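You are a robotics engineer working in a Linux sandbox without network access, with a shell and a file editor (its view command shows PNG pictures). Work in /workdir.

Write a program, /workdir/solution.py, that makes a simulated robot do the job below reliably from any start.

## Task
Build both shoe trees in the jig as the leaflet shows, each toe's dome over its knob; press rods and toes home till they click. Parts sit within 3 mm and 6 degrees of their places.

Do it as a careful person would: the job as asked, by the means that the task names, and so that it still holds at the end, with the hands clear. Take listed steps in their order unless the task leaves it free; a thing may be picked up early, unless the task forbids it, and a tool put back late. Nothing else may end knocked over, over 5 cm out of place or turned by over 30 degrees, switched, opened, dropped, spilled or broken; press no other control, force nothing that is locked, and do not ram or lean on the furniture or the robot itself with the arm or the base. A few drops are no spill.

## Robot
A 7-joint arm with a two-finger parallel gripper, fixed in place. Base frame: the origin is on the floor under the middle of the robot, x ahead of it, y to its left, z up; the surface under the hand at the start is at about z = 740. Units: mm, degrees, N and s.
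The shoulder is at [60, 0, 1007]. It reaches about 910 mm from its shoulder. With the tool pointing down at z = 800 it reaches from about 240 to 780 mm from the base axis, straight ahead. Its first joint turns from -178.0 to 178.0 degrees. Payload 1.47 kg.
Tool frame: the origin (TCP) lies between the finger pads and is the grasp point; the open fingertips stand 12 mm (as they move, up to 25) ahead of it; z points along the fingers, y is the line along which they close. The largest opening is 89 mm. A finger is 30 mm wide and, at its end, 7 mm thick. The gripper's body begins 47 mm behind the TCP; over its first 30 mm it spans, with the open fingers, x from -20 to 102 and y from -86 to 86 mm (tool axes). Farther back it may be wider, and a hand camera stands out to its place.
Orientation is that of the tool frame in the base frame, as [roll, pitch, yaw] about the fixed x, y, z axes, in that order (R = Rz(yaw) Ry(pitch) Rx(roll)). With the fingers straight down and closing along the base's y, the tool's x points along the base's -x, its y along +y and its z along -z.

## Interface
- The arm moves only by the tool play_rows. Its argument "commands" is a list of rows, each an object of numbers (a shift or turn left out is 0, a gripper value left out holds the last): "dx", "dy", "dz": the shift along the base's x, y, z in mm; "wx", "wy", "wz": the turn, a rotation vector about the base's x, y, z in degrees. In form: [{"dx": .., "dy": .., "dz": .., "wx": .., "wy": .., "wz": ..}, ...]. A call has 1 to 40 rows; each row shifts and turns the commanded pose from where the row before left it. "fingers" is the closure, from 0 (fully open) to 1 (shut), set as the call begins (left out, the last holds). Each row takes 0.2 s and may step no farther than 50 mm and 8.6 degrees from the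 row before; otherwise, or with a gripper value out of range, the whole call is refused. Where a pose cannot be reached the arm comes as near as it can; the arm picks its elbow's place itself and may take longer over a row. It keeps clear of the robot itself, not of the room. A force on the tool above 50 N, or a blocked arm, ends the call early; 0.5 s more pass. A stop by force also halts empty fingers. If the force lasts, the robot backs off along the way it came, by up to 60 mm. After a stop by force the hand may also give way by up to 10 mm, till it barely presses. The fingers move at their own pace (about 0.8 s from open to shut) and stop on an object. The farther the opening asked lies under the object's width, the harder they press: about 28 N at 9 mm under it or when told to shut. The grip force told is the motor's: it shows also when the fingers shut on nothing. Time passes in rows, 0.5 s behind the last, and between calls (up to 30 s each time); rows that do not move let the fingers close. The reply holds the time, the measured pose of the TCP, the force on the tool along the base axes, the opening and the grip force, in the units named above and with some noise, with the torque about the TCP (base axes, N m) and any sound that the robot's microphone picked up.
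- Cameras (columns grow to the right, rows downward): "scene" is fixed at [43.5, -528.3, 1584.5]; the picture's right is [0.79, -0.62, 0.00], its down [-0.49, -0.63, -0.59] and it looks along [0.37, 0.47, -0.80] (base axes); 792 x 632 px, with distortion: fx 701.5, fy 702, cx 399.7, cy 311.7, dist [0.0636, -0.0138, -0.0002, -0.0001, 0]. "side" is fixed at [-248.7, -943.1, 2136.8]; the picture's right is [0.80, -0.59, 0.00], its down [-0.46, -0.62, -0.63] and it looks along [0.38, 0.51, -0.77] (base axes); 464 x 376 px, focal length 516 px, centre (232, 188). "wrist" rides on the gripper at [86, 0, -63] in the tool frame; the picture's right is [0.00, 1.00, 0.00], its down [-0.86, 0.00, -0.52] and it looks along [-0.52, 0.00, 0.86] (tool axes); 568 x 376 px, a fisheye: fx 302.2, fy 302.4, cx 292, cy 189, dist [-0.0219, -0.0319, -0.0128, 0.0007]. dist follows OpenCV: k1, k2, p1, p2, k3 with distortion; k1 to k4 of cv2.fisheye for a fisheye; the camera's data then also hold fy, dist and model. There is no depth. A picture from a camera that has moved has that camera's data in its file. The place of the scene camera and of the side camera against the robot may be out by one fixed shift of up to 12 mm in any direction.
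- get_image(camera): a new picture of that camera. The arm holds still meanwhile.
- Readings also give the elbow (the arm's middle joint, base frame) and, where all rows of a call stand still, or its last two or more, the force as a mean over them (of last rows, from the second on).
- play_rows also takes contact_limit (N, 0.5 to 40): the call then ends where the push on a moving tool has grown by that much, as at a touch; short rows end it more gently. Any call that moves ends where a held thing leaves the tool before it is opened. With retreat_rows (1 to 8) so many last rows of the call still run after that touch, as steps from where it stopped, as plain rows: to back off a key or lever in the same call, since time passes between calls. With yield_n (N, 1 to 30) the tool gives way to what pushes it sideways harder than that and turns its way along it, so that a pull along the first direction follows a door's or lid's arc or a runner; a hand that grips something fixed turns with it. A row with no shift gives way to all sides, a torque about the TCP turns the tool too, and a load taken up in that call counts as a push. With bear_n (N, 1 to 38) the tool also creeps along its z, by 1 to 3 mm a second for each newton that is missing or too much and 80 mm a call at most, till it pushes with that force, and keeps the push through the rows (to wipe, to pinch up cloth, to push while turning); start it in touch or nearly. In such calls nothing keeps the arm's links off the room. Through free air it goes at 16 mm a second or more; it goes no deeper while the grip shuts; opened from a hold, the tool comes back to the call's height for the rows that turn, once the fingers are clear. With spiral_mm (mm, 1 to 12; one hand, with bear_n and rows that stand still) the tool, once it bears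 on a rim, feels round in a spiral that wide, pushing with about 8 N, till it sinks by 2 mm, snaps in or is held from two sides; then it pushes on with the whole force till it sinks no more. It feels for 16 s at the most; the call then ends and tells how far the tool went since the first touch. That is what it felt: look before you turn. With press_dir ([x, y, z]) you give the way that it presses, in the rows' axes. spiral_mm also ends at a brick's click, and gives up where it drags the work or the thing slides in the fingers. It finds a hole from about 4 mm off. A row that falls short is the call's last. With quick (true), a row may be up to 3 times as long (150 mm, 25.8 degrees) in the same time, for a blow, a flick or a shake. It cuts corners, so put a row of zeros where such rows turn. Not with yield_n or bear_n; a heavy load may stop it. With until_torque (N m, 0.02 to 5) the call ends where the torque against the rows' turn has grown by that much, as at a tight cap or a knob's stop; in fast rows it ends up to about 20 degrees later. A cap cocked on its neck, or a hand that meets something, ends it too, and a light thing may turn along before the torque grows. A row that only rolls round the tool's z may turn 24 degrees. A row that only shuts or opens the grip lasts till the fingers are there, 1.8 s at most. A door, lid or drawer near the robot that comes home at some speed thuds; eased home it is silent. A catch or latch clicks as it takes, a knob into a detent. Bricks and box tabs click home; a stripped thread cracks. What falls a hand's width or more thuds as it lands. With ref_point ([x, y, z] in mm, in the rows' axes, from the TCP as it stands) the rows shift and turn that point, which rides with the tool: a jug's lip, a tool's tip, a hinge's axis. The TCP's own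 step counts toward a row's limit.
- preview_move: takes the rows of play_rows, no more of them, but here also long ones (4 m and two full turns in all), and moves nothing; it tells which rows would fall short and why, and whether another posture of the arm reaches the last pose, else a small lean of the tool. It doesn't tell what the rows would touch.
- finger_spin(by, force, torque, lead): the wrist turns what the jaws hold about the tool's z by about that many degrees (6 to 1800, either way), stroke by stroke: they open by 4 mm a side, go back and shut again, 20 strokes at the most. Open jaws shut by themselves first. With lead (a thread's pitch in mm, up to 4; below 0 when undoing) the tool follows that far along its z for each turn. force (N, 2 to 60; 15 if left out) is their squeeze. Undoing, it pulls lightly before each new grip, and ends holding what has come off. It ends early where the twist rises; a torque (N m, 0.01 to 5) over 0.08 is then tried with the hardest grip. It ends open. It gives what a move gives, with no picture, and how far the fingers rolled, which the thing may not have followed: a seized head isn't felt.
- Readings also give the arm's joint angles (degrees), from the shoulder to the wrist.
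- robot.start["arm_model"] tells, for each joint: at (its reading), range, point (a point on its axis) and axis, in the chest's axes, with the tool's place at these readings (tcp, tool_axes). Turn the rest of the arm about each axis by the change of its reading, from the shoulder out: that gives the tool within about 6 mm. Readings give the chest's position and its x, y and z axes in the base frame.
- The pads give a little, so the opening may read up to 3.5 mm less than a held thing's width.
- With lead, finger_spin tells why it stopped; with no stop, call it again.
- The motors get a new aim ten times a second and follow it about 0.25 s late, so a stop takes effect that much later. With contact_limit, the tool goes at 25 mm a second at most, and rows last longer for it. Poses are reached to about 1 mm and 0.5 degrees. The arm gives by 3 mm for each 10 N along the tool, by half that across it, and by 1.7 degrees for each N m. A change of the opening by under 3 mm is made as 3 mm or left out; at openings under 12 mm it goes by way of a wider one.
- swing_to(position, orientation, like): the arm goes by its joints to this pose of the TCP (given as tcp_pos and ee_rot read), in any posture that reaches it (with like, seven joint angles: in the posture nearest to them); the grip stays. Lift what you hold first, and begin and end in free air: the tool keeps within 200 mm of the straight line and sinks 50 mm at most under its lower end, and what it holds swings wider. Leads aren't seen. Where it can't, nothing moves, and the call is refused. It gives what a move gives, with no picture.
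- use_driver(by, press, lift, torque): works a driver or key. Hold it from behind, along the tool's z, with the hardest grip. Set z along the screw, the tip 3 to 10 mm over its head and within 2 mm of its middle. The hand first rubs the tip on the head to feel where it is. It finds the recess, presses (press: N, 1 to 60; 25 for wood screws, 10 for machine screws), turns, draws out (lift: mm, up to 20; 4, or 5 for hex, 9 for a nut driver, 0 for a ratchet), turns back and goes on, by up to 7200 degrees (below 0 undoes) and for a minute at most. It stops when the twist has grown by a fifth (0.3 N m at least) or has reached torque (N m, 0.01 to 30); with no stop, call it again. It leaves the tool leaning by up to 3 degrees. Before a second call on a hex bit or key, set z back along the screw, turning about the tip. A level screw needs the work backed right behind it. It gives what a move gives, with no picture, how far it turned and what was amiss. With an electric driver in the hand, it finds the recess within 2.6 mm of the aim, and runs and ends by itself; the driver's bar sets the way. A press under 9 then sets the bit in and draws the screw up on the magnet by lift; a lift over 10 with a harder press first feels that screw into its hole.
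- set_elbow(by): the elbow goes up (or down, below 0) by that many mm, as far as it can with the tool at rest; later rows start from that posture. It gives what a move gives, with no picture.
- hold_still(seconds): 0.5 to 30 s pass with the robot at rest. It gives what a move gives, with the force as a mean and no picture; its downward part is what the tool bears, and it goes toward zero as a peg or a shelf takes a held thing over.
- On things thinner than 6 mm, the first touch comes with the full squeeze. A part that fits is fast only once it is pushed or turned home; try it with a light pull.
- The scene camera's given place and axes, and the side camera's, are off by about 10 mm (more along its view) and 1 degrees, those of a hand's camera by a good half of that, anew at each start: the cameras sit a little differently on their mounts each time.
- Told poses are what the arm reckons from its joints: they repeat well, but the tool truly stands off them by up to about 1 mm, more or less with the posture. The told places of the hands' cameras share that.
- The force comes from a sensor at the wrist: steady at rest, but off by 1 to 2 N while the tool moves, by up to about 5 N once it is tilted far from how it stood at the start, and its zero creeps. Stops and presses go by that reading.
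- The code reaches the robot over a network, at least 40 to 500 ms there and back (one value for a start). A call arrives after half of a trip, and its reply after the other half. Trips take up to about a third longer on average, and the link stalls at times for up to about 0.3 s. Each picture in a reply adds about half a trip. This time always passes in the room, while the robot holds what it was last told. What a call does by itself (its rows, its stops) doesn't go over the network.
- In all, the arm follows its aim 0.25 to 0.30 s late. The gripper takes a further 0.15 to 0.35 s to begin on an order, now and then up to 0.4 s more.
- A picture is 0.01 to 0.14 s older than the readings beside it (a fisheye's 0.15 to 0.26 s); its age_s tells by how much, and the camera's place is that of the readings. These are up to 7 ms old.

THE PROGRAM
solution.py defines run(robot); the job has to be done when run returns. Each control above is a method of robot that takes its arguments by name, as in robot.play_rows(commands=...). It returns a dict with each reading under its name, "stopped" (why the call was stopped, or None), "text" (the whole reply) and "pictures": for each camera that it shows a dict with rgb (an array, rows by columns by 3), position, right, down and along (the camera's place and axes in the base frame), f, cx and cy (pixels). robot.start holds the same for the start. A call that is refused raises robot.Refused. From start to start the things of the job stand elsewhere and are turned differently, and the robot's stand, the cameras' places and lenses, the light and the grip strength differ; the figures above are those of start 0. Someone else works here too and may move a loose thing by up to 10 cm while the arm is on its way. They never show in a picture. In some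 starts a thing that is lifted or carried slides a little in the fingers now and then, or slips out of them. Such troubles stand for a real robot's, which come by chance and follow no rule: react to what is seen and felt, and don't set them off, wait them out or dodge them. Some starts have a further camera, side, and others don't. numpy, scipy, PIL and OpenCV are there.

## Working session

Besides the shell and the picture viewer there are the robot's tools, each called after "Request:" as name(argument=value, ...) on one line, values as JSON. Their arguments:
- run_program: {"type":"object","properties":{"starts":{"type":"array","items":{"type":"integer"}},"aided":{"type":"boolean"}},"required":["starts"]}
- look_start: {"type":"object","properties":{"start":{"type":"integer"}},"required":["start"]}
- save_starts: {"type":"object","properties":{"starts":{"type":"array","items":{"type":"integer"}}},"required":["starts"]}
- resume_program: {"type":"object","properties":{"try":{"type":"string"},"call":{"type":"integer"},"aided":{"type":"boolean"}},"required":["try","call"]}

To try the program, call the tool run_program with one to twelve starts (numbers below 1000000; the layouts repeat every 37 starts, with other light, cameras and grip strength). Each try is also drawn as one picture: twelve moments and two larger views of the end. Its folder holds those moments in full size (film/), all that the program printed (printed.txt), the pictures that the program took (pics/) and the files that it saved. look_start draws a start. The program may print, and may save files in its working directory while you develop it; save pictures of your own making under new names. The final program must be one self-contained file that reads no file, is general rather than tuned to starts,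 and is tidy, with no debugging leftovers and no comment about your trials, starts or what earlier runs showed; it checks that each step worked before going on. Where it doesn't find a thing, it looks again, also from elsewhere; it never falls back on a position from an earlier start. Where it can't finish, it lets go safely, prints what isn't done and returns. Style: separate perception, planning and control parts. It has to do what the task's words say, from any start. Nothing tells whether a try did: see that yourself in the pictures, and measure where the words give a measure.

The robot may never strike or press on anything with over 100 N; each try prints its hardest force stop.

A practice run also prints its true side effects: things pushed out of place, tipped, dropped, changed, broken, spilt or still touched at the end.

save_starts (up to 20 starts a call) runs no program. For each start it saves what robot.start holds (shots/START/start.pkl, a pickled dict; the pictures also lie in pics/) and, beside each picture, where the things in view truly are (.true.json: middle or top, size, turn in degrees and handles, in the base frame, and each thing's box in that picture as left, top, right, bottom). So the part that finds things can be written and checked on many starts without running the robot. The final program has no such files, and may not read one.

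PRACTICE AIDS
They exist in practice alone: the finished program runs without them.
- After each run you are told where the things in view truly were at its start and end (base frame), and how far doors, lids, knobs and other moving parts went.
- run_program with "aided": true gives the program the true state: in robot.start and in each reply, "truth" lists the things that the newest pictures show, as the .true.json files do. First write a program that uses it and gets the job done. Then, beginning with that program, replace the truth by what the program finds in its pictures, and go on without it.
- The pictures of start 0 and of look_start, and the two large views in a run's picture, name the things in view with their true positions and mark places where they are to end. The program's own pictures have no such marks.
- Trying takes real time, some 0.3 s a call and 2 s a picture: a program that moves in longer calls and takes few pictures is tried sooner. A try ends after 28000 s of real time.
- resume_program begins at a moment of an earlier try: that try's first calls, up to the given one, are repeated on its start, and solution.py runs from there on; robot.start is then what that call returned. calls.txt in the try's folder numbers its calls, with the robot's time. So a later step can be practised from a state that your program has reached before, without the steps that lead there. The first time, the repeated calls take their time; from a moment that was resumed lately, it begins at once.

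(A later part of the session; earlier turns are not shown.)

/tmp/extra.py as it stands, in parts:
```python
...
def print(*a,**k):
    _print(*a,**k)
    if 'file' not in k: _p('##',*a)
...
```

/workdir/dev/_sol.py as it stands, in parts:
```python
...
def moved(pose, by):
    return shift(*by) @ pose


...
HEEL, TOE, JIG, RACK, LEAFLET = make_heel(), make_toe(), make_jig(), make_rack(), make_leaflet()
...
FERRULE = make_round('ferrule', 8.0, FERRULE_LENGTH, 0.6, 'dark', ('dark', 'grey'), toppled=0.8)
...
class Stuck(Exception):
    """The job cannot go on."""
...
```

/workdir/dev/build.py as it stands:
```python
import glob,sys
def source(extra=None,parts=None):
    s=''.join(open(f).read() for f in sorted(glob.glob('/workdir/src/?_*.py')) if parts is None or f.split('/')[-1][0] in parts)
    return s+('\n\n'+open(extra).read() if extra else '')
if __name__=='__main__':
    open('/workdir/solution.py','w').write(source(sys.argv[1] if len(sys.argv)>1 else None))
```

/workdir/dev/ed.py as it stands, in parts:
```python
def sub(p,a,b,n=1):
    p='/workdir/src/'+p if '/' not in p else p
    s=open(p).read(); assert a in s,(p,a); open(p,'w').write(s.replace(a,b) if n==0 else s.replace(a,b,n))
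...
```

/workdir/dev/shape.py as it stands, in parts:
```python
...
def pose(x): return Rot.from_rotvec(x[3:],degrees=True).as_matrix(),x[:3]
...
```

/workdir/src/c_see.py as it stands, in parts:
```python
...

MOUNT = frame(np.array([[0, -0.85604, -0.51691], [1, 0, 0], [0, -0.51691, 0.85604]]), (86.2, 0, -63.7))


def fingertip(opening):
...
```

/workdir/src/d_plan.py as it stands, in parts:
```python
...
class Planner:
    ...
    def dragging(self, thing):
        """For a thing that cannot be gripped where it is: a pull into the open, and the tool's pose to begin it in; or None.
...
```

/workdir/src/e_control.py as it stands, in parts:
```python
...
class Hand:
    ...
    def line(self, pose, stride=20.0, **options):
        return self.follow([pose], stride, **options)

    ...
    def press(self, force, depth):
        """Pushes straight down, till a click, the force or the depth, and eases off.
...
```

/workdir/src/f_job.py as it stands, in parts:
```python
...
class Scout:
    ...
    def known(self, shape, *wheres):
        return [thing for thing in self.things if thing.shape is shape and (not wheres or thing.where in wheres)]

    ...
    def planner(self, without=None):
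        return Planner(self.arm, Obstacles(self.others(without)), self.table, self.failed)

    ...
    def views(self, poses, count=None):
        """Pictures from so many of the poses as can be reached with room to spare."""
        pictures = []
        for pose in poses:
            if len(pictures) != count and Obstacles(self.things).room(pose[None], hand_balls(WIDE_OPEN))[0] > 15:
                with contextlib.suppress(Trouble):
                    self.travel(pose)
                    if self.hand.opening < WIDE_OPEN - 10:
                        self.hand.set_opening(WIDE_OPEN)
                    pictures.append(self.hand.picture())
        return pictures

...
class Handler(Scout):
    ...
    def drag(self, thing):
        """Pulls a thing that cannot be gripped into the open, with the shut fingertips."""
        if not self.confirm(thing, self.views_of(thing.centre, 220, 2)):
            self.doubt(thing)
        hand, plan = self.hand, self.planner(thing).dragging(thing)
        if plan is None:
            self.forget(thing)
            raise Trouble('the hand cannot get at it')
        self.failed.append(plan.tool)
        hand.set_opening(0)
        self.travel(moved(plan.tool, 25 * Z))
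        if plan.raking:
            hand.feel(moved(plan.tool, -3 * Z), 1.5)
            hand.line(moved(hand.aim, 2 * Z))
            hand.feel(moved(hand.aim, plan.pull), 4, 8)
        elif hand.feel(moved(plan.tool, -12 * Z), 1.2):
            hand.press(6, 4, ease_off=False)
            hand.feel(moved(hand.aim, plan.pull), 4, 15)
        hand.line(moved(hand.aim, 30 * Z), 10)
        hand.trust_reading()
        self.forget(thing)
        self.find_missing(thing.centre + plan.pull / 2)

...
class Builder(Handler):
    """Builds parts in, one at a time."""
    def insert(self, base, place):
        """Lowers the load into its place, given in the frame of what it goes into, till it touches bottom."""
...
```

```bash
cd /workdir && python3 - <<'E'
import sys; sys.path.insert(0,'dev')
from ed import *
sub('f_job.py',"hand.press(6, 4, ease_off=False)","hand.line(moved(hand.aim, -2 * Z), 1)")
for f in ('d_plan.py','e_control.py','f_job.py'): sub(f,'88.8','WIDE_OPEN',0)
sub('c_see.py',"(86.2, 0, -63.7))\n","(86.2, 0, -63.7))\nWIDE_OPEN = 88.8\n")
E
python3 /tmp/t1.py | grep -v "explain spring.* 0\.[0-3]"; python3 dev/t_refind.py runs/023_start5* runs/024_start6* 2>&1 | tail -50; cat dev/x_drop.py
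```

```text
spring [ 583.13 -351.06  757.76]
Fit(values=array([-0.65,  0.01,  0.04, -0.02, -0.03, -0.  , -0.34]), support=np.float64(0.6816368077619415), edges=121, sought=186) [np.float64(0.013202276494767943), np.float64(0.2150423543320762), np.float64(0.1393988033135732)] 0.8143040750760561
  explain spring [ 582.93 -350.77  762.3 ] [-0.  0.  1.] 0.61 patch 934
  explain spring [ 582.52 -350.92  762.24] [0. 0. 1.] 0.68 patch 822
  explain spring [ 582.67 -350.78  762.28] [-0. -0.  1.] 0.67 patch 926
[Thing(shape=Shape(name='spring', solids=[(array([[  6.3 ,   0.  , -22.5 ],
       [  5.99,   1.95, -22.5 ],
       [  5.1 ,   3.7 , -22.5 ],
       [  3.7 ,   5.1 , -22.5 ],
       [  1.95,   5.99, -22.5 ],
       [  0.  ,   6.3 , -22.5 ],
       [ -1.95,   5.99, -22.5 ],
       [ -3.7 ,   5.1 , -22.5 ],
       [ -5.1 ,   3.7 , -22.5 ],
       [ -5.99,   1.95, -22.5 ],
       [ -6.3 ,   0.  , -22.5 ],
       [ -5.99,  -1.95, -22.5 ],
       [ -5.1 ,  -3.7 , -22.5 ],
       [ -3.7 ,  -5.1 , -22.5 ],
       [ -1.95,  -5.99, -22.5 ],
       [ -0.  ,  -6.3 , -22.5 ],
       [  1.95,  -5.99, -22.5 ],
       [  3.7 ,  -5.1 , -22.5 ],
       [  5.1 ,  -3.7 , -22.5 ],
       [  5.99,  -1.95, -22.5 ],
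       [  6.8 ,   0.  , -22.  ],
       [  6.47,   2.1 , -22.  ],
       [  5.5 ,   4.  , -22.  ],
       [  4.  ,   5.5 , -22.  ],
       [  2.1 ,   6.47, -22.  ],
       [  0.  ,   6.8 , -22.  ],
       [ -2.1 ,   6.47, -22.  ],
       [ -4.  ,   5.5 , -22.  ],
       [ -5.5 ,   4.  , -22.  ],
       [ -6.47,   2.1 , -22.  ],
       [ -6.8 ,   0.  , -22.  ],
       [ -6.47,  -2.1 , -22.  ],
       [ -5.5 ,  -4.  , -22.  ],
       [ -4.  ,  -5.5 , -22.  ],
       [ -2.1 ,  -6.47, -22.  ],
       [ -0.  ,  -6.8 , -22.  ],
       [  2.1 ,  -6.47, -22.  ],
       [  4.  ,  -5.5 , -22.  ],
       [  5.5 ,  -4.  , -22.  ],
       [  6.47,  -2.1 , -22.  ],
       [  6.8 ,   0.  ,  22.  ],
       [  6.47,   2.1 ,  22.  ],
       [  5.5 ,   4.  ,  22.  ],
       [  4.  ,   5.5 ,  22.  ],
       [  2.1 ,   6.47,  22.  ],
       [  0.  ,   6.8 ,  22.  ],
       [ -2.1 ,   6.47,  22.  ],
       [ -4.  ,   5.5 ,  22.  ],
       [ -5.5 ,   4.  ,  22.  ],
       [ -6.47,   2.1 ,  22.  ],
       [ -6.8 ,   0.  ,  22.  ],
       [ -6.47,  -2.1 ,  22.  ],
       [ -5.5 ,  -4.  ,  22.  ],
       [ -4.  ,  -5.5 ,  22.  ],
       [ -2.1 ,  -6.47,  22.  ],
       [ -0.  ,  -6.8 ,  22.  ],
       [  2.1 ,  -6.47,  22.  ],
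       [  4.  ,  -5.5 ,  22.  ],
       [  5.5 ,  -4.  ,  22.  ],
       [  6.47,  -2.1 ,  22.  ],
       [  6.3 ,   0.  ,  22.5 ],
       [  5.99,   1.95,  22.5 ],
       [  5.1 ,   3.7 ,  22.5 ],
       [  3.7 ,   5.1 ,  22.5 ],
       [  1.95,   5.99,  22.5 ],
       [  0.  ,   6.3 ,  22.5 ],
       [ -1.95,   5.99,  22.5 ],
       [ -3.7 ,   5.1 ,  22.5 ],
       [ -5.1 ,   3.7 ,  22.5 ],
       [ -5.99,   1.95,  22.5 ],
       [ -6.3 ,   0.  ,  22.5 ],
       [ -5.99,  -1.95,  22.5 ],
       [ -5.1 ,  -3.7 ,  22.5 ],
       [ -3.7 ,  -5.1 ,  22.5 ],
       [ -1.95,  -5.99,  22.5 ],
       [ -0.  ,  -6.3 ,  22.5 ],
       [  1.95,  -5.99,  22.5 ],
       [  3.7 ,  -5.1 ,  22.5 ],
       [  5.1 ,  -3.7 ,  22.5 ],
       [  5.99,  -1.95,  22.5 ]]), 'any')], boxes=[((-6.8, -6.8, -22.5), (6.8, 6.8, 22.5))], markings=[], colours=('grey', 'dark'), rests={'upright': array([[1., 0., 0., 0.],
       [0., 1., 0., 0.],
       [0., 0., 1., 0.],
       [0., 0., 0., 1.]]), 'lying': array([[ 1.,  0.,  0.,  0.],
       [ 0.,  0., -1.,  0.],
       [ 0.,  1.,  0.,  0.],
       [ 0.,  0.,  0.,  1.]])}, steady={'upright': 0, 'lying': 1}, round=True, rocking=0.1, toppled=1.0), pose=array([[   1.  ,    0.  ,   -0.  ,  582.52],
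       [  -0.  ,    1.  ,   -0.  , -350.92],
       [   0.  ,    0.  ,    1.  ,  762.24],
       [   0.  ,    0.  ,    0.  ,    1.  ]]), where='loose')]
(66, 67) [(array([653., 244., 746.]), np.float64(1.0)), (array([338., 126., 746.]), np.float64(1.0)), (array([613., -55., 746.]), np.float64(1.0)), (array([371., 190., 746.]), np.float64(1.0))]
  explain rod [362.04 191.93 731.7 ] [ 0.   1.  -0.1] 0.75 patch 161
[Thing(shape=Shape(name='rod', solids=[(array([[  2.  ,   0.  , -54.5 ],
       [  1.9 ,   0.62, -54.5 ],
       [  1.62,   1.18, -54.5 ],
       [  1.18,   1.62, -54.5 ],
       [  0.62,   1.9 , -54.5 ],
       [  0.  ,   2.  , -54.5 ],
       [ -0.62,   1.9 , -54.5 ],
       [ -1.18,   1.62, -54.5 ],
       [ -1.62,   1.18, -54.5 ],
       [ -1.9 ,   0.62, -54.5 ],
       [ -2.  ,   0.  , -54.5 ],
       [ -1.9 ,  -0.62, -54.5 ],
       [ -1.62,  -1.18, -54.5 ],
       [ -1.18,  -1.62, -54.5 ],
       [ -0.62,  -1.9 , -54.5 ],
       [ -0.  ,  -2.  , -54.5 ],
       [  0.62,  -1.9 , -54.5 ],
       [  1.18,  -1.62, -54.5 ],
       [  1.62,  -1.18, -54.5 ],
       [  1.9 ,  -0.62, -54.5 ],
       [  3.5 ,   0.  , -53.  ],
       [  3.33,   1.08, -53.  ],
       [  2.83,   2.06, -53.  ],
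       [  2.06,   2.83, -53.  ],
       [  1.08,   3.33, -53.  ],
       [  0.  ,   3.5 , -53.  ],
       [ -1.08,   3.33, -53.  ],
       [ -2.06,   2.83, -53.  ],
       [ -2.83,   2.06, -53.  ],
       [ -3.33,   1.08, -53.  ],
       [ -3.5 ,   0.  , -53.  ],
       [ -3.33,  -1.08, -53.  ],
       [ -2.83,  -2.06, -53.  ],
       [ -2.06,  -2.83, -53.  ],
       [ -1.08,  -3.33, -53.  ],
       [ -0.  ,  -3.5 , -53.  ],
       [  1.08,  -3.33, -53.  ],
       [  2.06,  -2.83, -53.  ],
       [  2.83,  -2.06, -53.  ],
       [  3.33,  -1.08, -53.  ],
       [  3.5 ,   0.  ,  53.  ],
       [  3.33,   1.08,  53.  ],
       [  2.83,   2.06,  53.  ],
       [  2.06,   2.83,  53.  ],
       [  1.08,   3.33,  53.  ],
       [  0.  ,   3.5 ,  53.  ],
       [ -1.08,   3.33,  53.  ],
       [ -2.06,   2.83,  53.  ],
       [ -2.83,   2.06,  53.  ],
       [ -3.33,   1.08,  53.  ],
       [ -3.5 ,   0.  ,  53.  ],
       [ -3.33,  -1.08,  53.  ],
       [ -2.83,  -2.06,  53.  ],
       [ -2.06,  -2.83,  53.  ],
       [ -1.08,  -3.33,  53.  ],
       [ -0.  ,  -3.5 ,  53.  ],
       [  1.08,  -3.33,  53.  ],
       [  2.06,  -2.83,  53.  ],
       [  2.83,  -2.06,  53.  ],
       [  3.33,  -1.08,  53.  ],
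       [  2.  ,   0.  ,  54.5 ],
       [  1.9 ,   0.62,  54.5 ],
       [  1.62,   1.18,  54.5 ],
       [  1.18,   1.62,  54.5 ],
       [  0.62,   1.9 ,  54.5 ],
       [  0.  ,   2.  ,  54.5 ],
       [ -0.62,   1.9 ,  54.5 ],
       [ -1.18,   1.62,  54.5 ],
       [ -1.62,   1.18,  54.5 ],
       [ -1.9 ,   0.62,  54.5 ],
       [ -2.  ,   0.  ,  54.5 ],
       [ -1.9 ,  -0.62,  54.5 ],
       [ -1.62,  -1.18,  54.5 ],
       [ -1.18,  -1.62,  54.5 ],
       [ -0.62,  -1.9 ,  54.5 ],
       [ -0.  ,  -2.  ,  54.5 ],
       [  0.62,  -1.9 ,  54.5 ],
       [  1.18,  -1.62,  54.5 ],
       [  1.62,  -1.18,  54.5 ],
       [  1.9 ,  -0.62,  54.5 ]]), 'brass')], boxes=[((-3.5, -3.5, -54.5), (3.5, 3.5, 54.5))], markings=[], colours=('brass',), rests={'upright': array([[1., 0., 0., 0.],
       [0., 1., 0., 0.],
       [0., 0., 1., 0.],
       [0., 0., 0., 1.]]), 'lying': array([[ 1.,  0.,  0.,  0.],
       [ 0.,  0., -1.,  0.],
       [ 0.,  1.,  0.,  0.],
       [ 0.,  0.,  0.,  1.]])}, steady={'lying': 0}, round=True, rocking=0.1, toppled=1.0), pose=array([[  0.68,   0.1 ,   0.73, 362.04],
       [  0.74,  -0.11,  -0.67, 191.93],
       [  0.02,   0.99,  -0.15, 731.7 ],
       [  0.  ,   0.  ,   0.  ,   1.  ]]), where='loose')]
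range(68, 73) [(array([653., 244., 746.]), np.float64(1.0)), (array([338., 126., 746.]), np.float64(1.0)), (array([613., -55., 746.]), np.float64(1.0)), (array([371., 190., 746.]), np.float64(1.0))]
  explain rod [332.06 223.91 743.5 ] [-0.  1. -0.] 0.43 patch 99
  explain rod [365.83 198.57 742.73] [ 0.  1. -0.] 0.49 patch 67
  explain rod [ 698.34 -304.05  743.5 ] [-0.  1. -0.] 0.32 patch 62
  explain rod [286.41 107.69 743.51] [-0.  1. -0.] 0.28 patch 102
  explain rod [155.59 238.57 743.5 ] [-0.  1. -0.] 0.2 patch 79
  explain rod [206.18 188.09 743.51] [0. 1. 0.] 0.18 patch 99
  explain rod [346.62 213.1  743.48] [-0.  1. -0.] 0.43 patch 54
  explain rod [1161.98  117.19  743.5 ] [-0.  1.  0.] 0.29 patch 109
  explain rod [248.07 146.01 743.5 ] [0. 1. 0.] 0.14 patch 42
  explain rod [1066.54  159.24  794.5 ] [-0. -0.  1.] 0.13 patch 35
[]
range(73, 78) [(array([652., 244., 746.]), np.float64(1.0)), (array([338., 126., 746.]), np.float64(1.0)), (array([612., -54., 746.]), np.float64(1.0)), (array([362., 180., 746.]), np.float64(1.0))]
  explain rod [372.15 194.03 743.76] [-0.  1.  0.] 0.63 patch 280
  explain rod [360.98 202.26 743.5 ] [-0.  1.  0.] 0.83 patch 225
  explain rod [168.12 174.29 743.45] [0. 1. 0.] 0.28 patch 137
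  explain rod [-133.56  526.72  743.5 ] [ 0.  1. -0.] 0.2 patch 209
  explain rod [148.37 244.65 743.5 ] [-0.  1.  0.] 0.12 patch 50
  explain rod [ 71.24 322.44 743.5 ] [ 0.  1. -0.] 0.16 patch 77
  explain rod [1148.54  147.64  743.5 ] [-0.  1. -0.] 0.25 patch 94
  explain rod [628.5  -20.18 771.44] [0. 1. 0.] 0.39 patch 164
  explain rod [564.64  55.89 822.43] [-0. -0.  1.] 0.33 patch 78
[Thing(shape=Shape(name='rod', solids=[(array([[  2.  ,   0.  , -54.5 ],
       [  1.9 ,   0.62, -54.5 ],
       [  1.62,   1.18, -54.5 ],
       [  1.18,   1.62, -54.5 ],
       [  0.62,   1.9 , -54.5 ],
       [  0.  ,   2.  , -54.5 ],
       [ -0.62,   1.9 , -54.5 ],
       [ -1.18,   1.62, -54.5 ],
       [ -1.62,   1.18, -54.5 ],
       [ -1.9 ,   0.62, -54.5 ],
       [ -2.  ,   0.  , -54.5 ],
       [ -1.9 ,  -0.62, -54.5 ],
       [ -1.62,  -1.18, -54.5 ],
       [ -1.18,  -1.62, -54.5 ],
       [ -0.62,  -1.9 , -54.5 ],
       [ -0.  ,  -2.  , -54.5 ],
       [  0.62,  -1.9 , -54.5 ],
       [  1.18,  -1.62, -54.5 ],
       [  1.62,  -1.18, -54.5 ],
       [  1.9 ,  -0.62, -54.5 ],
       [  3.5 ,   0.  , -53.  ],
       [  3.33,   1.08, -53.  ],
       [  2.83,   2.06, -53.  ],
       [  2.06,   2.83, -53.  ],
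       [  1.08,   3.33, -53.  ],
       [  0.  ,   3.5 , -53.  ],
       [ -1.08,   3.33, -53.  ],
       [ -2.06,   2.83, -53.  ],
       [ -2.83,   2.06, -53.  ],
       [ -3.33,   1.08, -53.  ],
       [ -3.5 ,   0.  , -53.  ],
       [ -3.33,  -1.08, -53.  ],
       [ -2.83,  -2.06, -53.  ],
       [ -2.06,  -2.83, -53.  ],
       [ -1.08,  -3.33, -53.  ],
       [ -0.  ,  -3.5 , -53.  ],
       [  1.08,  -3.33, -53.  ],
       [  2.06,  -2.83, -53.  ],
       [  2.83,  -2.06, -53.  ],
       [  3.33,  -1.08, -53.  ],
       [  3.5 ,   0.  ,  53.  ],
       [  3.33,   1.08,  53.  ],
       [  2.83,   2.06,  53.  ],
       [  2.06,   2.83,  53.  ],
       [  1.08,   3.33,  53.  ],
       [  0.  ,   3.5 ,  53.  ],
       [ -1.08,   3.33,  53.  ],
       [ -2.06,   2.83,  53.  ],
       [ -2.83,   2.06,  53.  ],
       [ -3.33,   1.08,  53.  ],
       [ -3.5 ,   0.  ,  53.  ],
       [ -3.33,  -1.08,  53.  ],
       [ -2.83,  -2.06,  53.  ],
       [ -2.06,  -2.83,  53.  ],
       [ -1.08,  -3.33,  53.  ],
       [ -0.  ,  -3.5 ,  53.  ],
       [  1.08,  -3.33,  53.  ],
       [  2.06,  -2.83,  53.  ],
       [  2.83,  -2.06,  53.  ],
       [  3.33,  -1.08,  53.  ],
       [  2.  ,   0.  ,  54.5 ],
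       [  1.9 ,   0.62,  54.5 ],
       [  1.62,   1.18,  54.5 ],
       [  1.18,   1.62,  54.5 ],
       [  0.62,   1.9 ,  54.5 ],
       [  0.  ,   2.  ,  54.5 ],
       [ -0.62,   1.9 ,  54.5 ],
       [ -1.18,   1.62,  54.5 ],
       [ -1.62,   1.18,  54.5 ],
       [ -1.9 ,   0.62,  54.5 ],
       [ -2.  ,   0.  ,  54.5 ],
       [ -1.9 ,  -0.62,  54.5 ],
       [ -1.62,  -1.18,  54.5 ],
       [ -1.18,  -1.62,  54.5 ],
       [ -0.62,  -1.9 ,  54.5 ],
       [ -0.  ,  -2.  ,  54.5 ],
       [  0.62,  -1.9 ,  54.5 ],
       [  1.18,  -1.62,  54.5 ],
       [  1.62,  -1.18,  54.5 ],
       [  1.9 ,  -0.62,  54.5 ]]), 'brass')], boxes=[((-3.5, -3.5, -54.5), (3.5, 3.5, 54.5))], markings=[], colours=('brass',), rests={'upright': array([[1., 0., 0., 0.],
       [0., 1., 0., 0.],
       [0., 0., 1., 0.],
       [0., 0., 0., 1.]]), 'lying': array([[ 1.,  0.,  0.,  0.],
       [ 0.,  0., -1.,  0.],
       [ 0.,  1.,  0.,  0.],
       [ 0.,  0.,  0.,  1.]])}, steady={'lying': 0}, round=True, rocking=0.1, toppled=1.0), pose=array([[  0.59,  -0.  ,   0.81, 360.98],
       [  0.81,   0.  ,  -0.59, 202.26],
       [ -0.  ,   1.  ,   0.  , 743.5 ],
       [  0.  ,   0.  ,   0.  ,   1.  ]]), where='loose')]
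range(78, 83) [(array([653., 244., 746.]), np.float64(1.0)), (array([338., 125., 746.]), np.float64(1.0)), (array([613., -55., 746.]), np.float64(1.0)), (array([363., 179., 746.]), np.float64(1.0))]
  explain rod [366.29 199.36 743.46] [-0.  1. -0.] 0.85 patch 142
  explain rod [257.62 137.8  743.51] [-0.  1. -0.] 0.1 patch 44
  explain rod [609.17   6.01 771.46] [-0.  1.  0.] 0.46 patch 151
  explain rod [619.58  -4.91 771.49] [-0.  1.  0.] 0.39 patch 53
[Thing(shape=Shape(name='rod', solids=[(array([[  2.  ,   0.  , -54.5 ],
       [  1.9 ,   0.62, -54.5 ],
       [  1.62,   1.18, -54.5 ],
       [  1.18,   1.62, -54.5 ],
       [  0.62,   1.9 , -54.5 ],
       [  0.  ,   2.  , -54.5 ],
       [ -0.62,   1.9 , -54.5 ],
       [ -1.18,   1.62, -54.5 ],
       [ -1.62,   1.18, -54.5 ],
       [ -1.9 ,   0.62, -54.5 ],
       [ -2.  ,   0.  , -54.5 ],
       [ -1.9 ,  -0.62, -54.5 ],
       [ -1.62,  -1.18, -54.5 ],
       [ -1.18,  -1.62, -54.5 ],
       [ -0.62,  -1.9 , -54.5 ],
       [ -0.  ,  -2.  , -54.5 ],
       [  0.62,  -1.9 , -54.5 ],
       [  1.18,  -1.62, -54.5 ],
       [  1.62,  -1.18, -54.5 ],
       [  1.9 ,  -0.62, -54.5 ],
       [  3.5 ,   0.  , -53.  ],
       [  3.33,   1.08, -53.  ],
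       [  2.83,   2.06, -53.  ],
       [  2.06,   2.83, -53.  ],
       [  1.08,   3.33, -53.  ],
       [  0.  ,   3.5 , -53.  ],
       [ -1.08,   3.33, -53.  ],
       [ -2.06,   2.83, -53.  ],
       [ -2.83,   2.06, -53.  ],
       [ -3.33,   1.08, -53.  ],
       [ -3.5 ,   0.  , -53.  ],
       [ -3.33,  -1.08, -53.  ],
       [ -2.83,  -2.06, -53.  ],
       [ -2.06,  -2.83, -53.  ],
       [ -1.08,  -3.33, -53.  ],
       [ -0.  ,  -3.5 , -53.  ],
       [  1.08,  -3.33, -53.  ],
       [  2.06,  -2.83, -53.  ],
       [  2.83,  -2.06, -53.  ],
       [  3.33,  -1.08, -53.  ],
       [  3.5 ,   0.  ,  53.  ],
       [  3.33,   1.08,  53.  ],
       [  2.83,   2.06,  53.  ],
       [  2.06,   2.83,  53.  ],
       [  1.08,   3.33,  53.  ],
       [  0.  ,   3.5 ,  53.  ],
       [ -1.08,   3.33,  53.  ],
       [ -2.06,   2.83,  53.  ],
       [ -2.83,   2.06,  53.  ],
       [ -3.33,   1.08,  53.  ],
       [ -3.5 ,   0.  ,  53.  ],
       [ -3.33,  -1.08,  53.  ],
       [ -2.83,  -2.06,  53.  ],
       [ -2.06,  -2.83,  53.  ],
       [ -1.08,  -3.33,  53.  ],
       [ -0.  ,  -3.5 ,  53.  ],
       [  1.08,  -3.33,  53.  ],
       [  2.06,  -2.83,  53.  ],
       [  2.83,  -2.06,  53.  ],
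       [  3.33,  -1.08,  53.  ],
       [  2.  ,   0.  ,  54.5 ],
       [  1.9 ,   0.62,  54.5 ],
       [  1.62,   1.18,  54.5 ],
       [  1.18,   1.62,  54.5 ],
       [  0.62,   1.9 ,  54.5 ],
       [  0.  ,   2.  ,  54.5 ],
       [ -0.62,   1.9 ,  54.5 ],
       [ -1.18,   1.62,  54.5 ],
       [ -1.62,   1.18,  54.5 ],
       [ -1.9 ,   0.62,  54.5 ],
       [ -2.  ,   0.  ,  54.5 ],
       [ -1.9 ,  -0.62,  54.5 ],
       [ -1.62,  -1.18,  54.5 ],
       [ -1.18,  -1.62,  54.5 ],
       [ -0.62,  -1.9 ,  54.5 ],
       [ -0.  ,  -2.  ,  54.5 ],
       [  0.62,  -1.9 ,  54.5 ],
       [  1.18,  -1.62,  54.5 ],
       [  1.62,  -1.18,  54.5 ],
       [  1.9 ,  -0.62,  54.5 ]]), 'brass')], boxes=[((-3.5, -3.5, -54.5), (3.5, 3.5, 54.5))], markings=[], colours=('brass',), rests={'upright': array([[1., 0., 0., 0.],
       [0., 1., 0., 0.],
       [0., 0., 1., 0.],
       [0., 0., 0., 1.]]), 'lying': array([[ 1.,  0.,  0.,  0.],
       [ 0.,  0., -1.,  0.],
       [ 0.,  1.,  0.,  0.],
       [ 0.,  0.,  0.,  1.]])}, steady={'lying': 0}, round=True, rocking=0.1, toppled=1.0), pose=array([[  0.6 ,   0.  ,   0.8 , 366.29],
       [  0.8 ,  -0.  ,  -0.6 , 199.36],
       [ -0.  ,   1.  ,  -0.  , 743.46],
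       [  0.  ,   0.  ,   0.  ,   1.  ]]), where='loose')]
[('spring ferrule', [338.0, 125.0, 746.0], 0), ('spring ferrule', [653.0, 244.0, 746.0], 0), ('spring ferrule', [363.0, 179.0, 746.0], 0), ('spring ferrule', [612.0, -55.0, 746.0], 0), ('brass rod', [503.0, 204.0, 855.0], 0), ('brass rod', [523.0, 185.0, 855.0], 0), ('brass rod', [366.0, 198.0, 744.0], 90), ('brass rod', [416.0, 291.0, 855.0], 0)]
023_start55 14 heel loose err [-6.2 -1.2  0.8] z 25 tilt 83 83 0.6s
023_start55 36 rod loose err [-0.2 -0.1  0. ] z 31 tilt 90 90 0.3s
023_start55 69 spring loose err [ 0.2 -0.1  0.7] z 7 tilt 90 90 1.8s
023_start56 24 rod loose err [ 0.3 -0.2 -0.6] z 3 tilt 90 90 0.2s
023_start56 59 spring loose err [-0.6 -0.2  0.8] z 7 tilt 90 90 1.1s
023_start56 82 spring loose err [-0.4  0.   0.6] z 7 tilt 90 90 3.9s
023_start56 233 ferrule loose err [-0.3  0.   1. ] z 8 tilt 90 90 0.7s
023_start56 250 ferrule loose err [ 0.1 -0.1 -0. ] z 6 tilt 0 180 0.5s
023_start56 263 ferrule loose err [ 0.8 -1.3 -1. ] z 6 tilt 0 90 0.5s
023_start56 276 toe loose err [-0.3 -0.3 -0.1] z 15 tilt 103 103 0.6s
023_start57 14 heel loose err [ 3.5 -2.8  5.3] z 25 tilt 78 78 0.5s
023_start57 122 heel loose err [-2.6  6.2  1.2] z 25 tilt 83 83 0.5s
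023_start57 149 rod loose err [-0.4 -0.  -0.3] z 4 tilt 90 90 0.1s
023_start57 169 rod loose err [-0.5  0.  -0.5] z 4 tilt 90 90 0.2s
023_start57 229 ferrule NONE
023_start58 29 rod loose err [ 0.3 -0.9 -1.3] z 22 tilt 112 112 0.5s
023_start58 63 spring loose err [ 0.2 -0.2  0.8] z 7 tilt 90 90 1.3s
023_start58 85 spring loose err [0.5 1.4 0.8] z 7 tilt 90 90 1.1s
023_start58 120 ferrule loose err [ 0.4 -0.7 -1. ] z 6 tilt 0 90 0.4s
024_start60 19 heel loose err [ 3.8 -5.   0.2] z 35 tilt 0 0 0.5s
024_start60 37 rod loose err [0.8 1.5 1.8] z 24 tilt 68 69 0.5s
024_start60 62 rod loose err [ 0.6  0.7 -0.5] z 3 tilt 90 90 0.8s
024_start60 119 ferrule loose err [ 1.  -1.4 -1.3] z 34 tilt 0 90 2.7s
024_start62 24 rod loose err [0.1 0.1 1.5] z 27 tilt 117 116 0.4s
024_start62 111 spring loose err [0.1 0.  0.3] z 22 tilt 0 0 7.6s
024_start62 159 ferrule loose err [ 0.7  0.5 -1. ] z 6 tilt 0 90 0.5s
024_start63 92 ferrule loose err [-0.1 -0.2 -1. ] z 6 tilt 0 90 0.5s
024_start63 108 ferrule loose err [ 1.1  1.6 -1. ] z 6 tilt 0 90 0.4s
024_start63 147 toe loose err [-0.1  0.3  0.4] z 15 tilt 103 103 1.1s
024_start64 36 rod loose err [ 0.1  0.  -0.7] z 30 tilt 77 77 0.4s
024_start64 58 rod loose err [-0.5  0.1 -0.5] z 3 tilt 90 90 0.1s
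024_start64 76 spring loose err [ 0.2 -0.3  0.8] z 7 tilt 90 90 1.4s
024_start64 107 ferrule loose err [-0.5  0.1 -1. ] z 6 tilt 0 90 0.3s
024_start64 120 ferrule loose err [ 0.6 -0.6 -0. ] z 6 tilt 0 0 0.3s
024_start64 141 ferrule loose err [-1.3 -0.7 -0. ] z 6 tilt 0 180 0.3s
024_start64 154 toe loose err [-0.4 -0.6 -0. ] z 15 tilt 104 103 0.4s
024_start65 19 heel loose err [ 0.5 -1.6 -6.6] z 23 tilt 89 88 0.5s
024_start65 54 rod loose err [ 0.  -1.5 -0.5] z 3 tilt 90 90 0.1s
024_start65 81 spring loose err [-0.7 -1.6  0.8] z 7 tilt 90 90 1.0s
import random as _rnd
_D=dict(armed=False); _follow=Hand.follow
def _dfollow(h,poses,stride=40.0,swing=7.5,**k):
    w=_W['w']
    if not (_D['armed'] and w.load and h.gripped_at and len(poses)>5 and _rnd.random()<0.6): return _follow(h,poses,stride,swing,**k)
    _D['armed']=False
    L=np.cumsum([0]+[distance(a[:3,3],b[:3,3]) for a,b in zip(poses,poses[1:])]); n=max(1,int(np.searchsorted(L,_rnd.uniform(0.15,1)*L[-1])))
    _follow(h,poses[:n],stride,swing,**k); _p('DROP',w.load.shape.name,apply(inverse(w.jig.pose)@w.load_pose(),w.load.shape.centre))
    h.set_opening(min(88,h.opening+8)); h.rows([STILL]*3,fingers=1.0); _D['n']=len(_LOG)
    return 'left the tool'
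Hand.follow=_dfollow
def _fm(r,w,near=None):
    if 'n' in _D:
        n=_D.pop('n'); seen={}
        for e in _LOG[n:]:
            tr=e['truth']; 
            for t in (tr['things'] if isinstance(tr,dict) else tr) or []:
                nm=t['name'].split()[-1].replace('block',t['name'].split()[0])
                if nm in('heel','toe','rod','spring','ferrule') and not any(k.shape.name==nm and k.where!='loose' and distance(k.centre,t['centre'])<12 for k in w.things) and (t.get('tilt',0)>3 or nm=='heel' or t['centre'][2]>750):
                    seen[nm,tuple(np.round(np.array(t['centre'])/3))]=t
        for (nm,_),t in seen.items():
            if nm==_D['name']: _p('LANDED',nm,apply(inverse(w.jig.pose),t['centre']),'tilt',t.get('tilt'),'found' if any(k.shape.name==nm and distance(k.centre,t['centre'])<10 for k in w.things) else 'NOT FOUND','pics',n,len(_LOG))
_wrap(Scout,'find_missing',_fm)
_bi=Builder.build_in
def _build(b,shape,base,place):
    _D.update(armed=_rnd.random()<_D['p'],name=shape.name)
    c=apply(base.pose@place,(0,0,0))
    below={SPRING:ROD,FERRULE:SPRING,TOE:FERRULE}.get(shape)
    if below and sum(distance(t.centre[:2],c[:2])<(20 if shape is TOE else 6) for t in b.known(below,'built in'))<(2 if shape is TOE else 1): _D['armed']=True; skip=True
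    else: skip=False
    try:
        if skip or b.hand.time>2000:
            return
        _bi(b,shape,base,place)
    except Stuck as e:
        print('STUCK',e); PARTS[shape].count-=max(0,b.missing(shape))
        for t in b.known(shape,'loose')[:1]:
            if 'could not' in str(e): t.where='fixed'
        if b.load: b.hand.set_opening(80); b.load=None
Builder.build_in=_build; _D["p"]=0.5
```

```bash
cd /workdir && cat > dev/x_drag.py <<'E'
_sv=Builder.survey
def _survey(b):
    _sv(b)
    for shape in (HEEL,TOE,FERRULE,TOE,HEEL):
        th=b.known(shape,'loose')[0]; old=list(b.things); c=th.centre; plan=b.planner(th).dragging(th)
        try: b.drag(th)
        except Trouble as e: print(e); continue
        new=[t for t in b.known(shape) if t not in old]
        print(shape.name,'up',th.pose[2,:3].round(1),'pull',plan.pull,'moved',[t.centre-c for t in new],[t.pose[2,:3].round(1) for t in new])
    raise Stuck('test')
Builder.survey=_survey
E
cat dev/log.py dev/x_drag.py > /tmp/extra.py; python3 dev/build.py /tmp/extra.py
```

```text
(no output)
```

Request:
run_program(starts=[30,31], aided=true)

```text
start 30: the program ran to its end; ended at 399 s after 159 calls; force stops 0; side effects: none; picture: runs/025_start30/film.png
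truly, at the start (base frame, mm): heel block middle [723.0, 66.0, 775.0], turned -69.0 degrees; coil spring middle [568.0, -237.0, 790.0], turned 122.0 degrees; spring ferrule middle [716.0, -4.0, 746.0], turned 64.0 degrees; coil spring middle [589.0, -271.0, 790.0], turned 122.0 degrees; spring ferrule middle [470.0, -137.0, 746.0], turned -166.0 degrees; heel block middle [471.0, 236.0, 775.0], turned -122.0 degrees; coil spring middle [610.0, -305.0, 790.0], turned 122.0 degrees; spring ferrule middle [432.0, 110.0, 746.0], turned -17.0 degrees; coil spring middle [631.0, -339.0, 790.0], turned 122.0 degrees; spring ferrule middle [642.0, -153.0, 746.0], turned -95.0 degrees; brass rod middle [609.0, -212.0, 799.0], turned 122.0 degrees; brass rod middle [630.0, -246.0, 799.0], turned 122.0 degrees; toe block middle [689.0, 513.0, 755.0], turned -112.0 degrees; brass rod middle [651.0, -280.0, 799.0], turned 122.0 degrees; brass rod middle [672.0, -314.0, 799.0], turned 122.0 degrees; toe block middle [685.0, 372.0, 755.0], turned 139.0 degrees
truly, at the end (base frame, mm): heel block middle [729.0, 115.0, 775.0], turned -69.0 degrees; coil spring middle [568.0, -237.0, 790.0], turned 122.0 degrees; spring ferrule middle [716.0, -4.0, 746.0], turned 64.0 degrees; coil spring middle [589.0, -271.0, 790.0], turned 122.0 degrees; spring ferrule middle [470.0, -137.0, 746.0], turned -166.0 degrees; heel block middle [451.0, 281.0, 775.0], turned -122.0 degrees; coil spring middle [610.0, -305.0, 790.0], turned 122.0 degrees; spring ferrule middle [432.0, 110.0, 746.0], turned -17.0 degrees; coil spring middle [631.0, -339.0, 790.0], turned 122.0 degrees; spring ferrule middle [666.0, -119.0, 746.0], turned -95.0 degrees; brass rod middle [609.0, -212.0, 799.0],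 turned 122.0 degrees; brass rod middle [630.0, -246.0, 799.0], turned 122.0 degrees; toe block middle [690.0, 513.0, 755.0], turned -112.0 degrees; brass rod middle [651.0, -280.0, 799.0], turned 122.0 degrees; brass rod middle [672.0, -314.0, 799.0], turned 122.0 degrees; toe block middle [640.0, 351.0, 755.0], turned 137.0 degrees
heel up [ 0. -0.  1.] pull [-1.2 50.   0. ] moved [array([ 6.8, 48.5,  0.3])] [array([ 0., -0.,  1.])]
toe up [ 0.1 -1.  -0.2] pull [-44.2 -23.4   0. ] moved [array([-45.2, -22.1,   1.5])] [array([ 0.1, -1. , -0.2])]
ferrule up [ 0. -0.  1.] pull [31.7 38.7  0. ] moved [array([24.5, 34.1,  0.1])] [array([0., 0., 1.])]
toe up [ 0.1 -1.  -0.2] pull [-114.9  -34.6    0. ] moved [array([ 0. , -0.2,  1.8])] [array([ 0.1, -1. , -0.2])]
heel up [0. 0. 1.] pull [30.1 39.9  0. ] moved [array([-19.4,  44.9,   0.5])] [array([0., 0., 1.])]
Stopped, as test. Not done: the heels, rods, springs, ferrules, toes.

start 31: the program ran to its end; ended at 378 s after 164 calls; force stops 0; side effects: none; picture: runs/025_start31/film.png
truly, at the start (base frame, mm): heel block middle [274.0, -175.0, 775.0], turned 65.0 degrees; coil spring middle [416.0, -403.0, 790.0], turned 98.0 degrees; spring ferrule middle [551.0, -177.0, 746.0], turned 53.0 degrees; coil spring middle [422.0, -443.0, 790.0], turned 98.0 degrees; spring ferrule middle [572.0, -446.0, 746.0], turned 167.0 degrees; heel block middle [326.0, -57.0, 775.0], turned -115.0 degrees; coil spring middle [428.0, -483.0, 790.0], turned 98.0 degrees; spring ferrule middle [617.0, -167.0, 746.0], turned 7.0 degrees; coil spring middle [433.0, -522.0, 790.0], turned 98.0 degrees; spring ferrule middle [292.0, -509.0, 746.0], turned -85.0 degrees; brass rod middle [464.0, -397.0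, 799.0], turned 98.0 degrees; brass rod middle [470.0, -436.0, 799.0], turned 98.0 degrees; toe block middle [476.0, 102.0, 755.0], turned 39.0 degrees; brass rod middle [475.0, -476.0, 799.0], turned 98.0 degrees; brass rod middle [481.0, -516.0, 799.0], turned 98.0 degrees; toe block middle [531.0, 347.0, 755.0], turned 99.0 degrees
truly, at the end (base frame, mm): heel block middle [315.0, -203.0, 775.0], turned 65.0 degrees; coil spring middle [416.0, -403.0, 790.0], turned 98.0 degrees; spring ferrule middle [551.0, -177.0, 746.0], turned 53.0 degrees; coil spring middle [422.0, -443.0, 790.0], turned 98.0 degrees; spring ferrule middle [572.0, -446.0, 746.0], turned 167.0 degrees; heel block middle [315.0, -9.0, 775.0], turned -115.0 degrees; coil spring middle [428.0, -483.0, 790.0], turned 98.0 degrees; spring ferrule middle [617.0, -167.0, 746.0], turned 7.0 degrees; coil spring middle [433.0, -522.0, 790.0], turned 98.0 degrees; spring ferrule middle [325.0, -488.0, 746.0], turned -85.0 degrees; brass rod middle [464.0, -397.0, 799.0], turned 98.0 degrees; brass rod middle [470.0, -436.0, 799.0], turned 98.0 degrees; toe block middle [502.0, 149.0, 755.0], turned 23.0 degrees; brass rod middle [475.0, -476.0, 799.0], turned 98.0 degrees; brass rod middle [481.0, -516.0, 799.0], turned 98.0 degrees; toe block middle [500.0, 386.0, 755.0], turned 99.0 degrees
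heel up [-0. -0.  1.] pull [ 42.3 -26.7   0. ] moved [array([ 41.5, -28.2,   0.2])] [array([-0., -0.,  1.])]
toe up [ 0.1 -1.  -0.2] pull [19.2 46.2  0. ] moved [array([26.1, 46. ,  0.4])] [array([ 0.1, -1. , -0.2])]
ferrule up [-0.  0.  1.] pull [27.1 42.   0. ] moved [array([33.3, 20. ,  0.1])] [array([0., 0., 1.])]
toe up [ 0.1 -1.  -0.2] pull [-30.5  39.6   0. ] moved [array([-30.6,  39.6,   0.2])] [array([ 0.1, -1. , -0.2])]
heel up [0. 0. 1.] pull [ 3.8 49.9  0. ] moved [array([-9.9, 48.4, -0.5])] [array([0., 0., 1.])]
Stopped, as test. Not done: the heels, rods, springs, ferrules, toes.
```

```bash
cd /workdir && python3 dev/build.py dev/log.py
```

```text
(no output)
```

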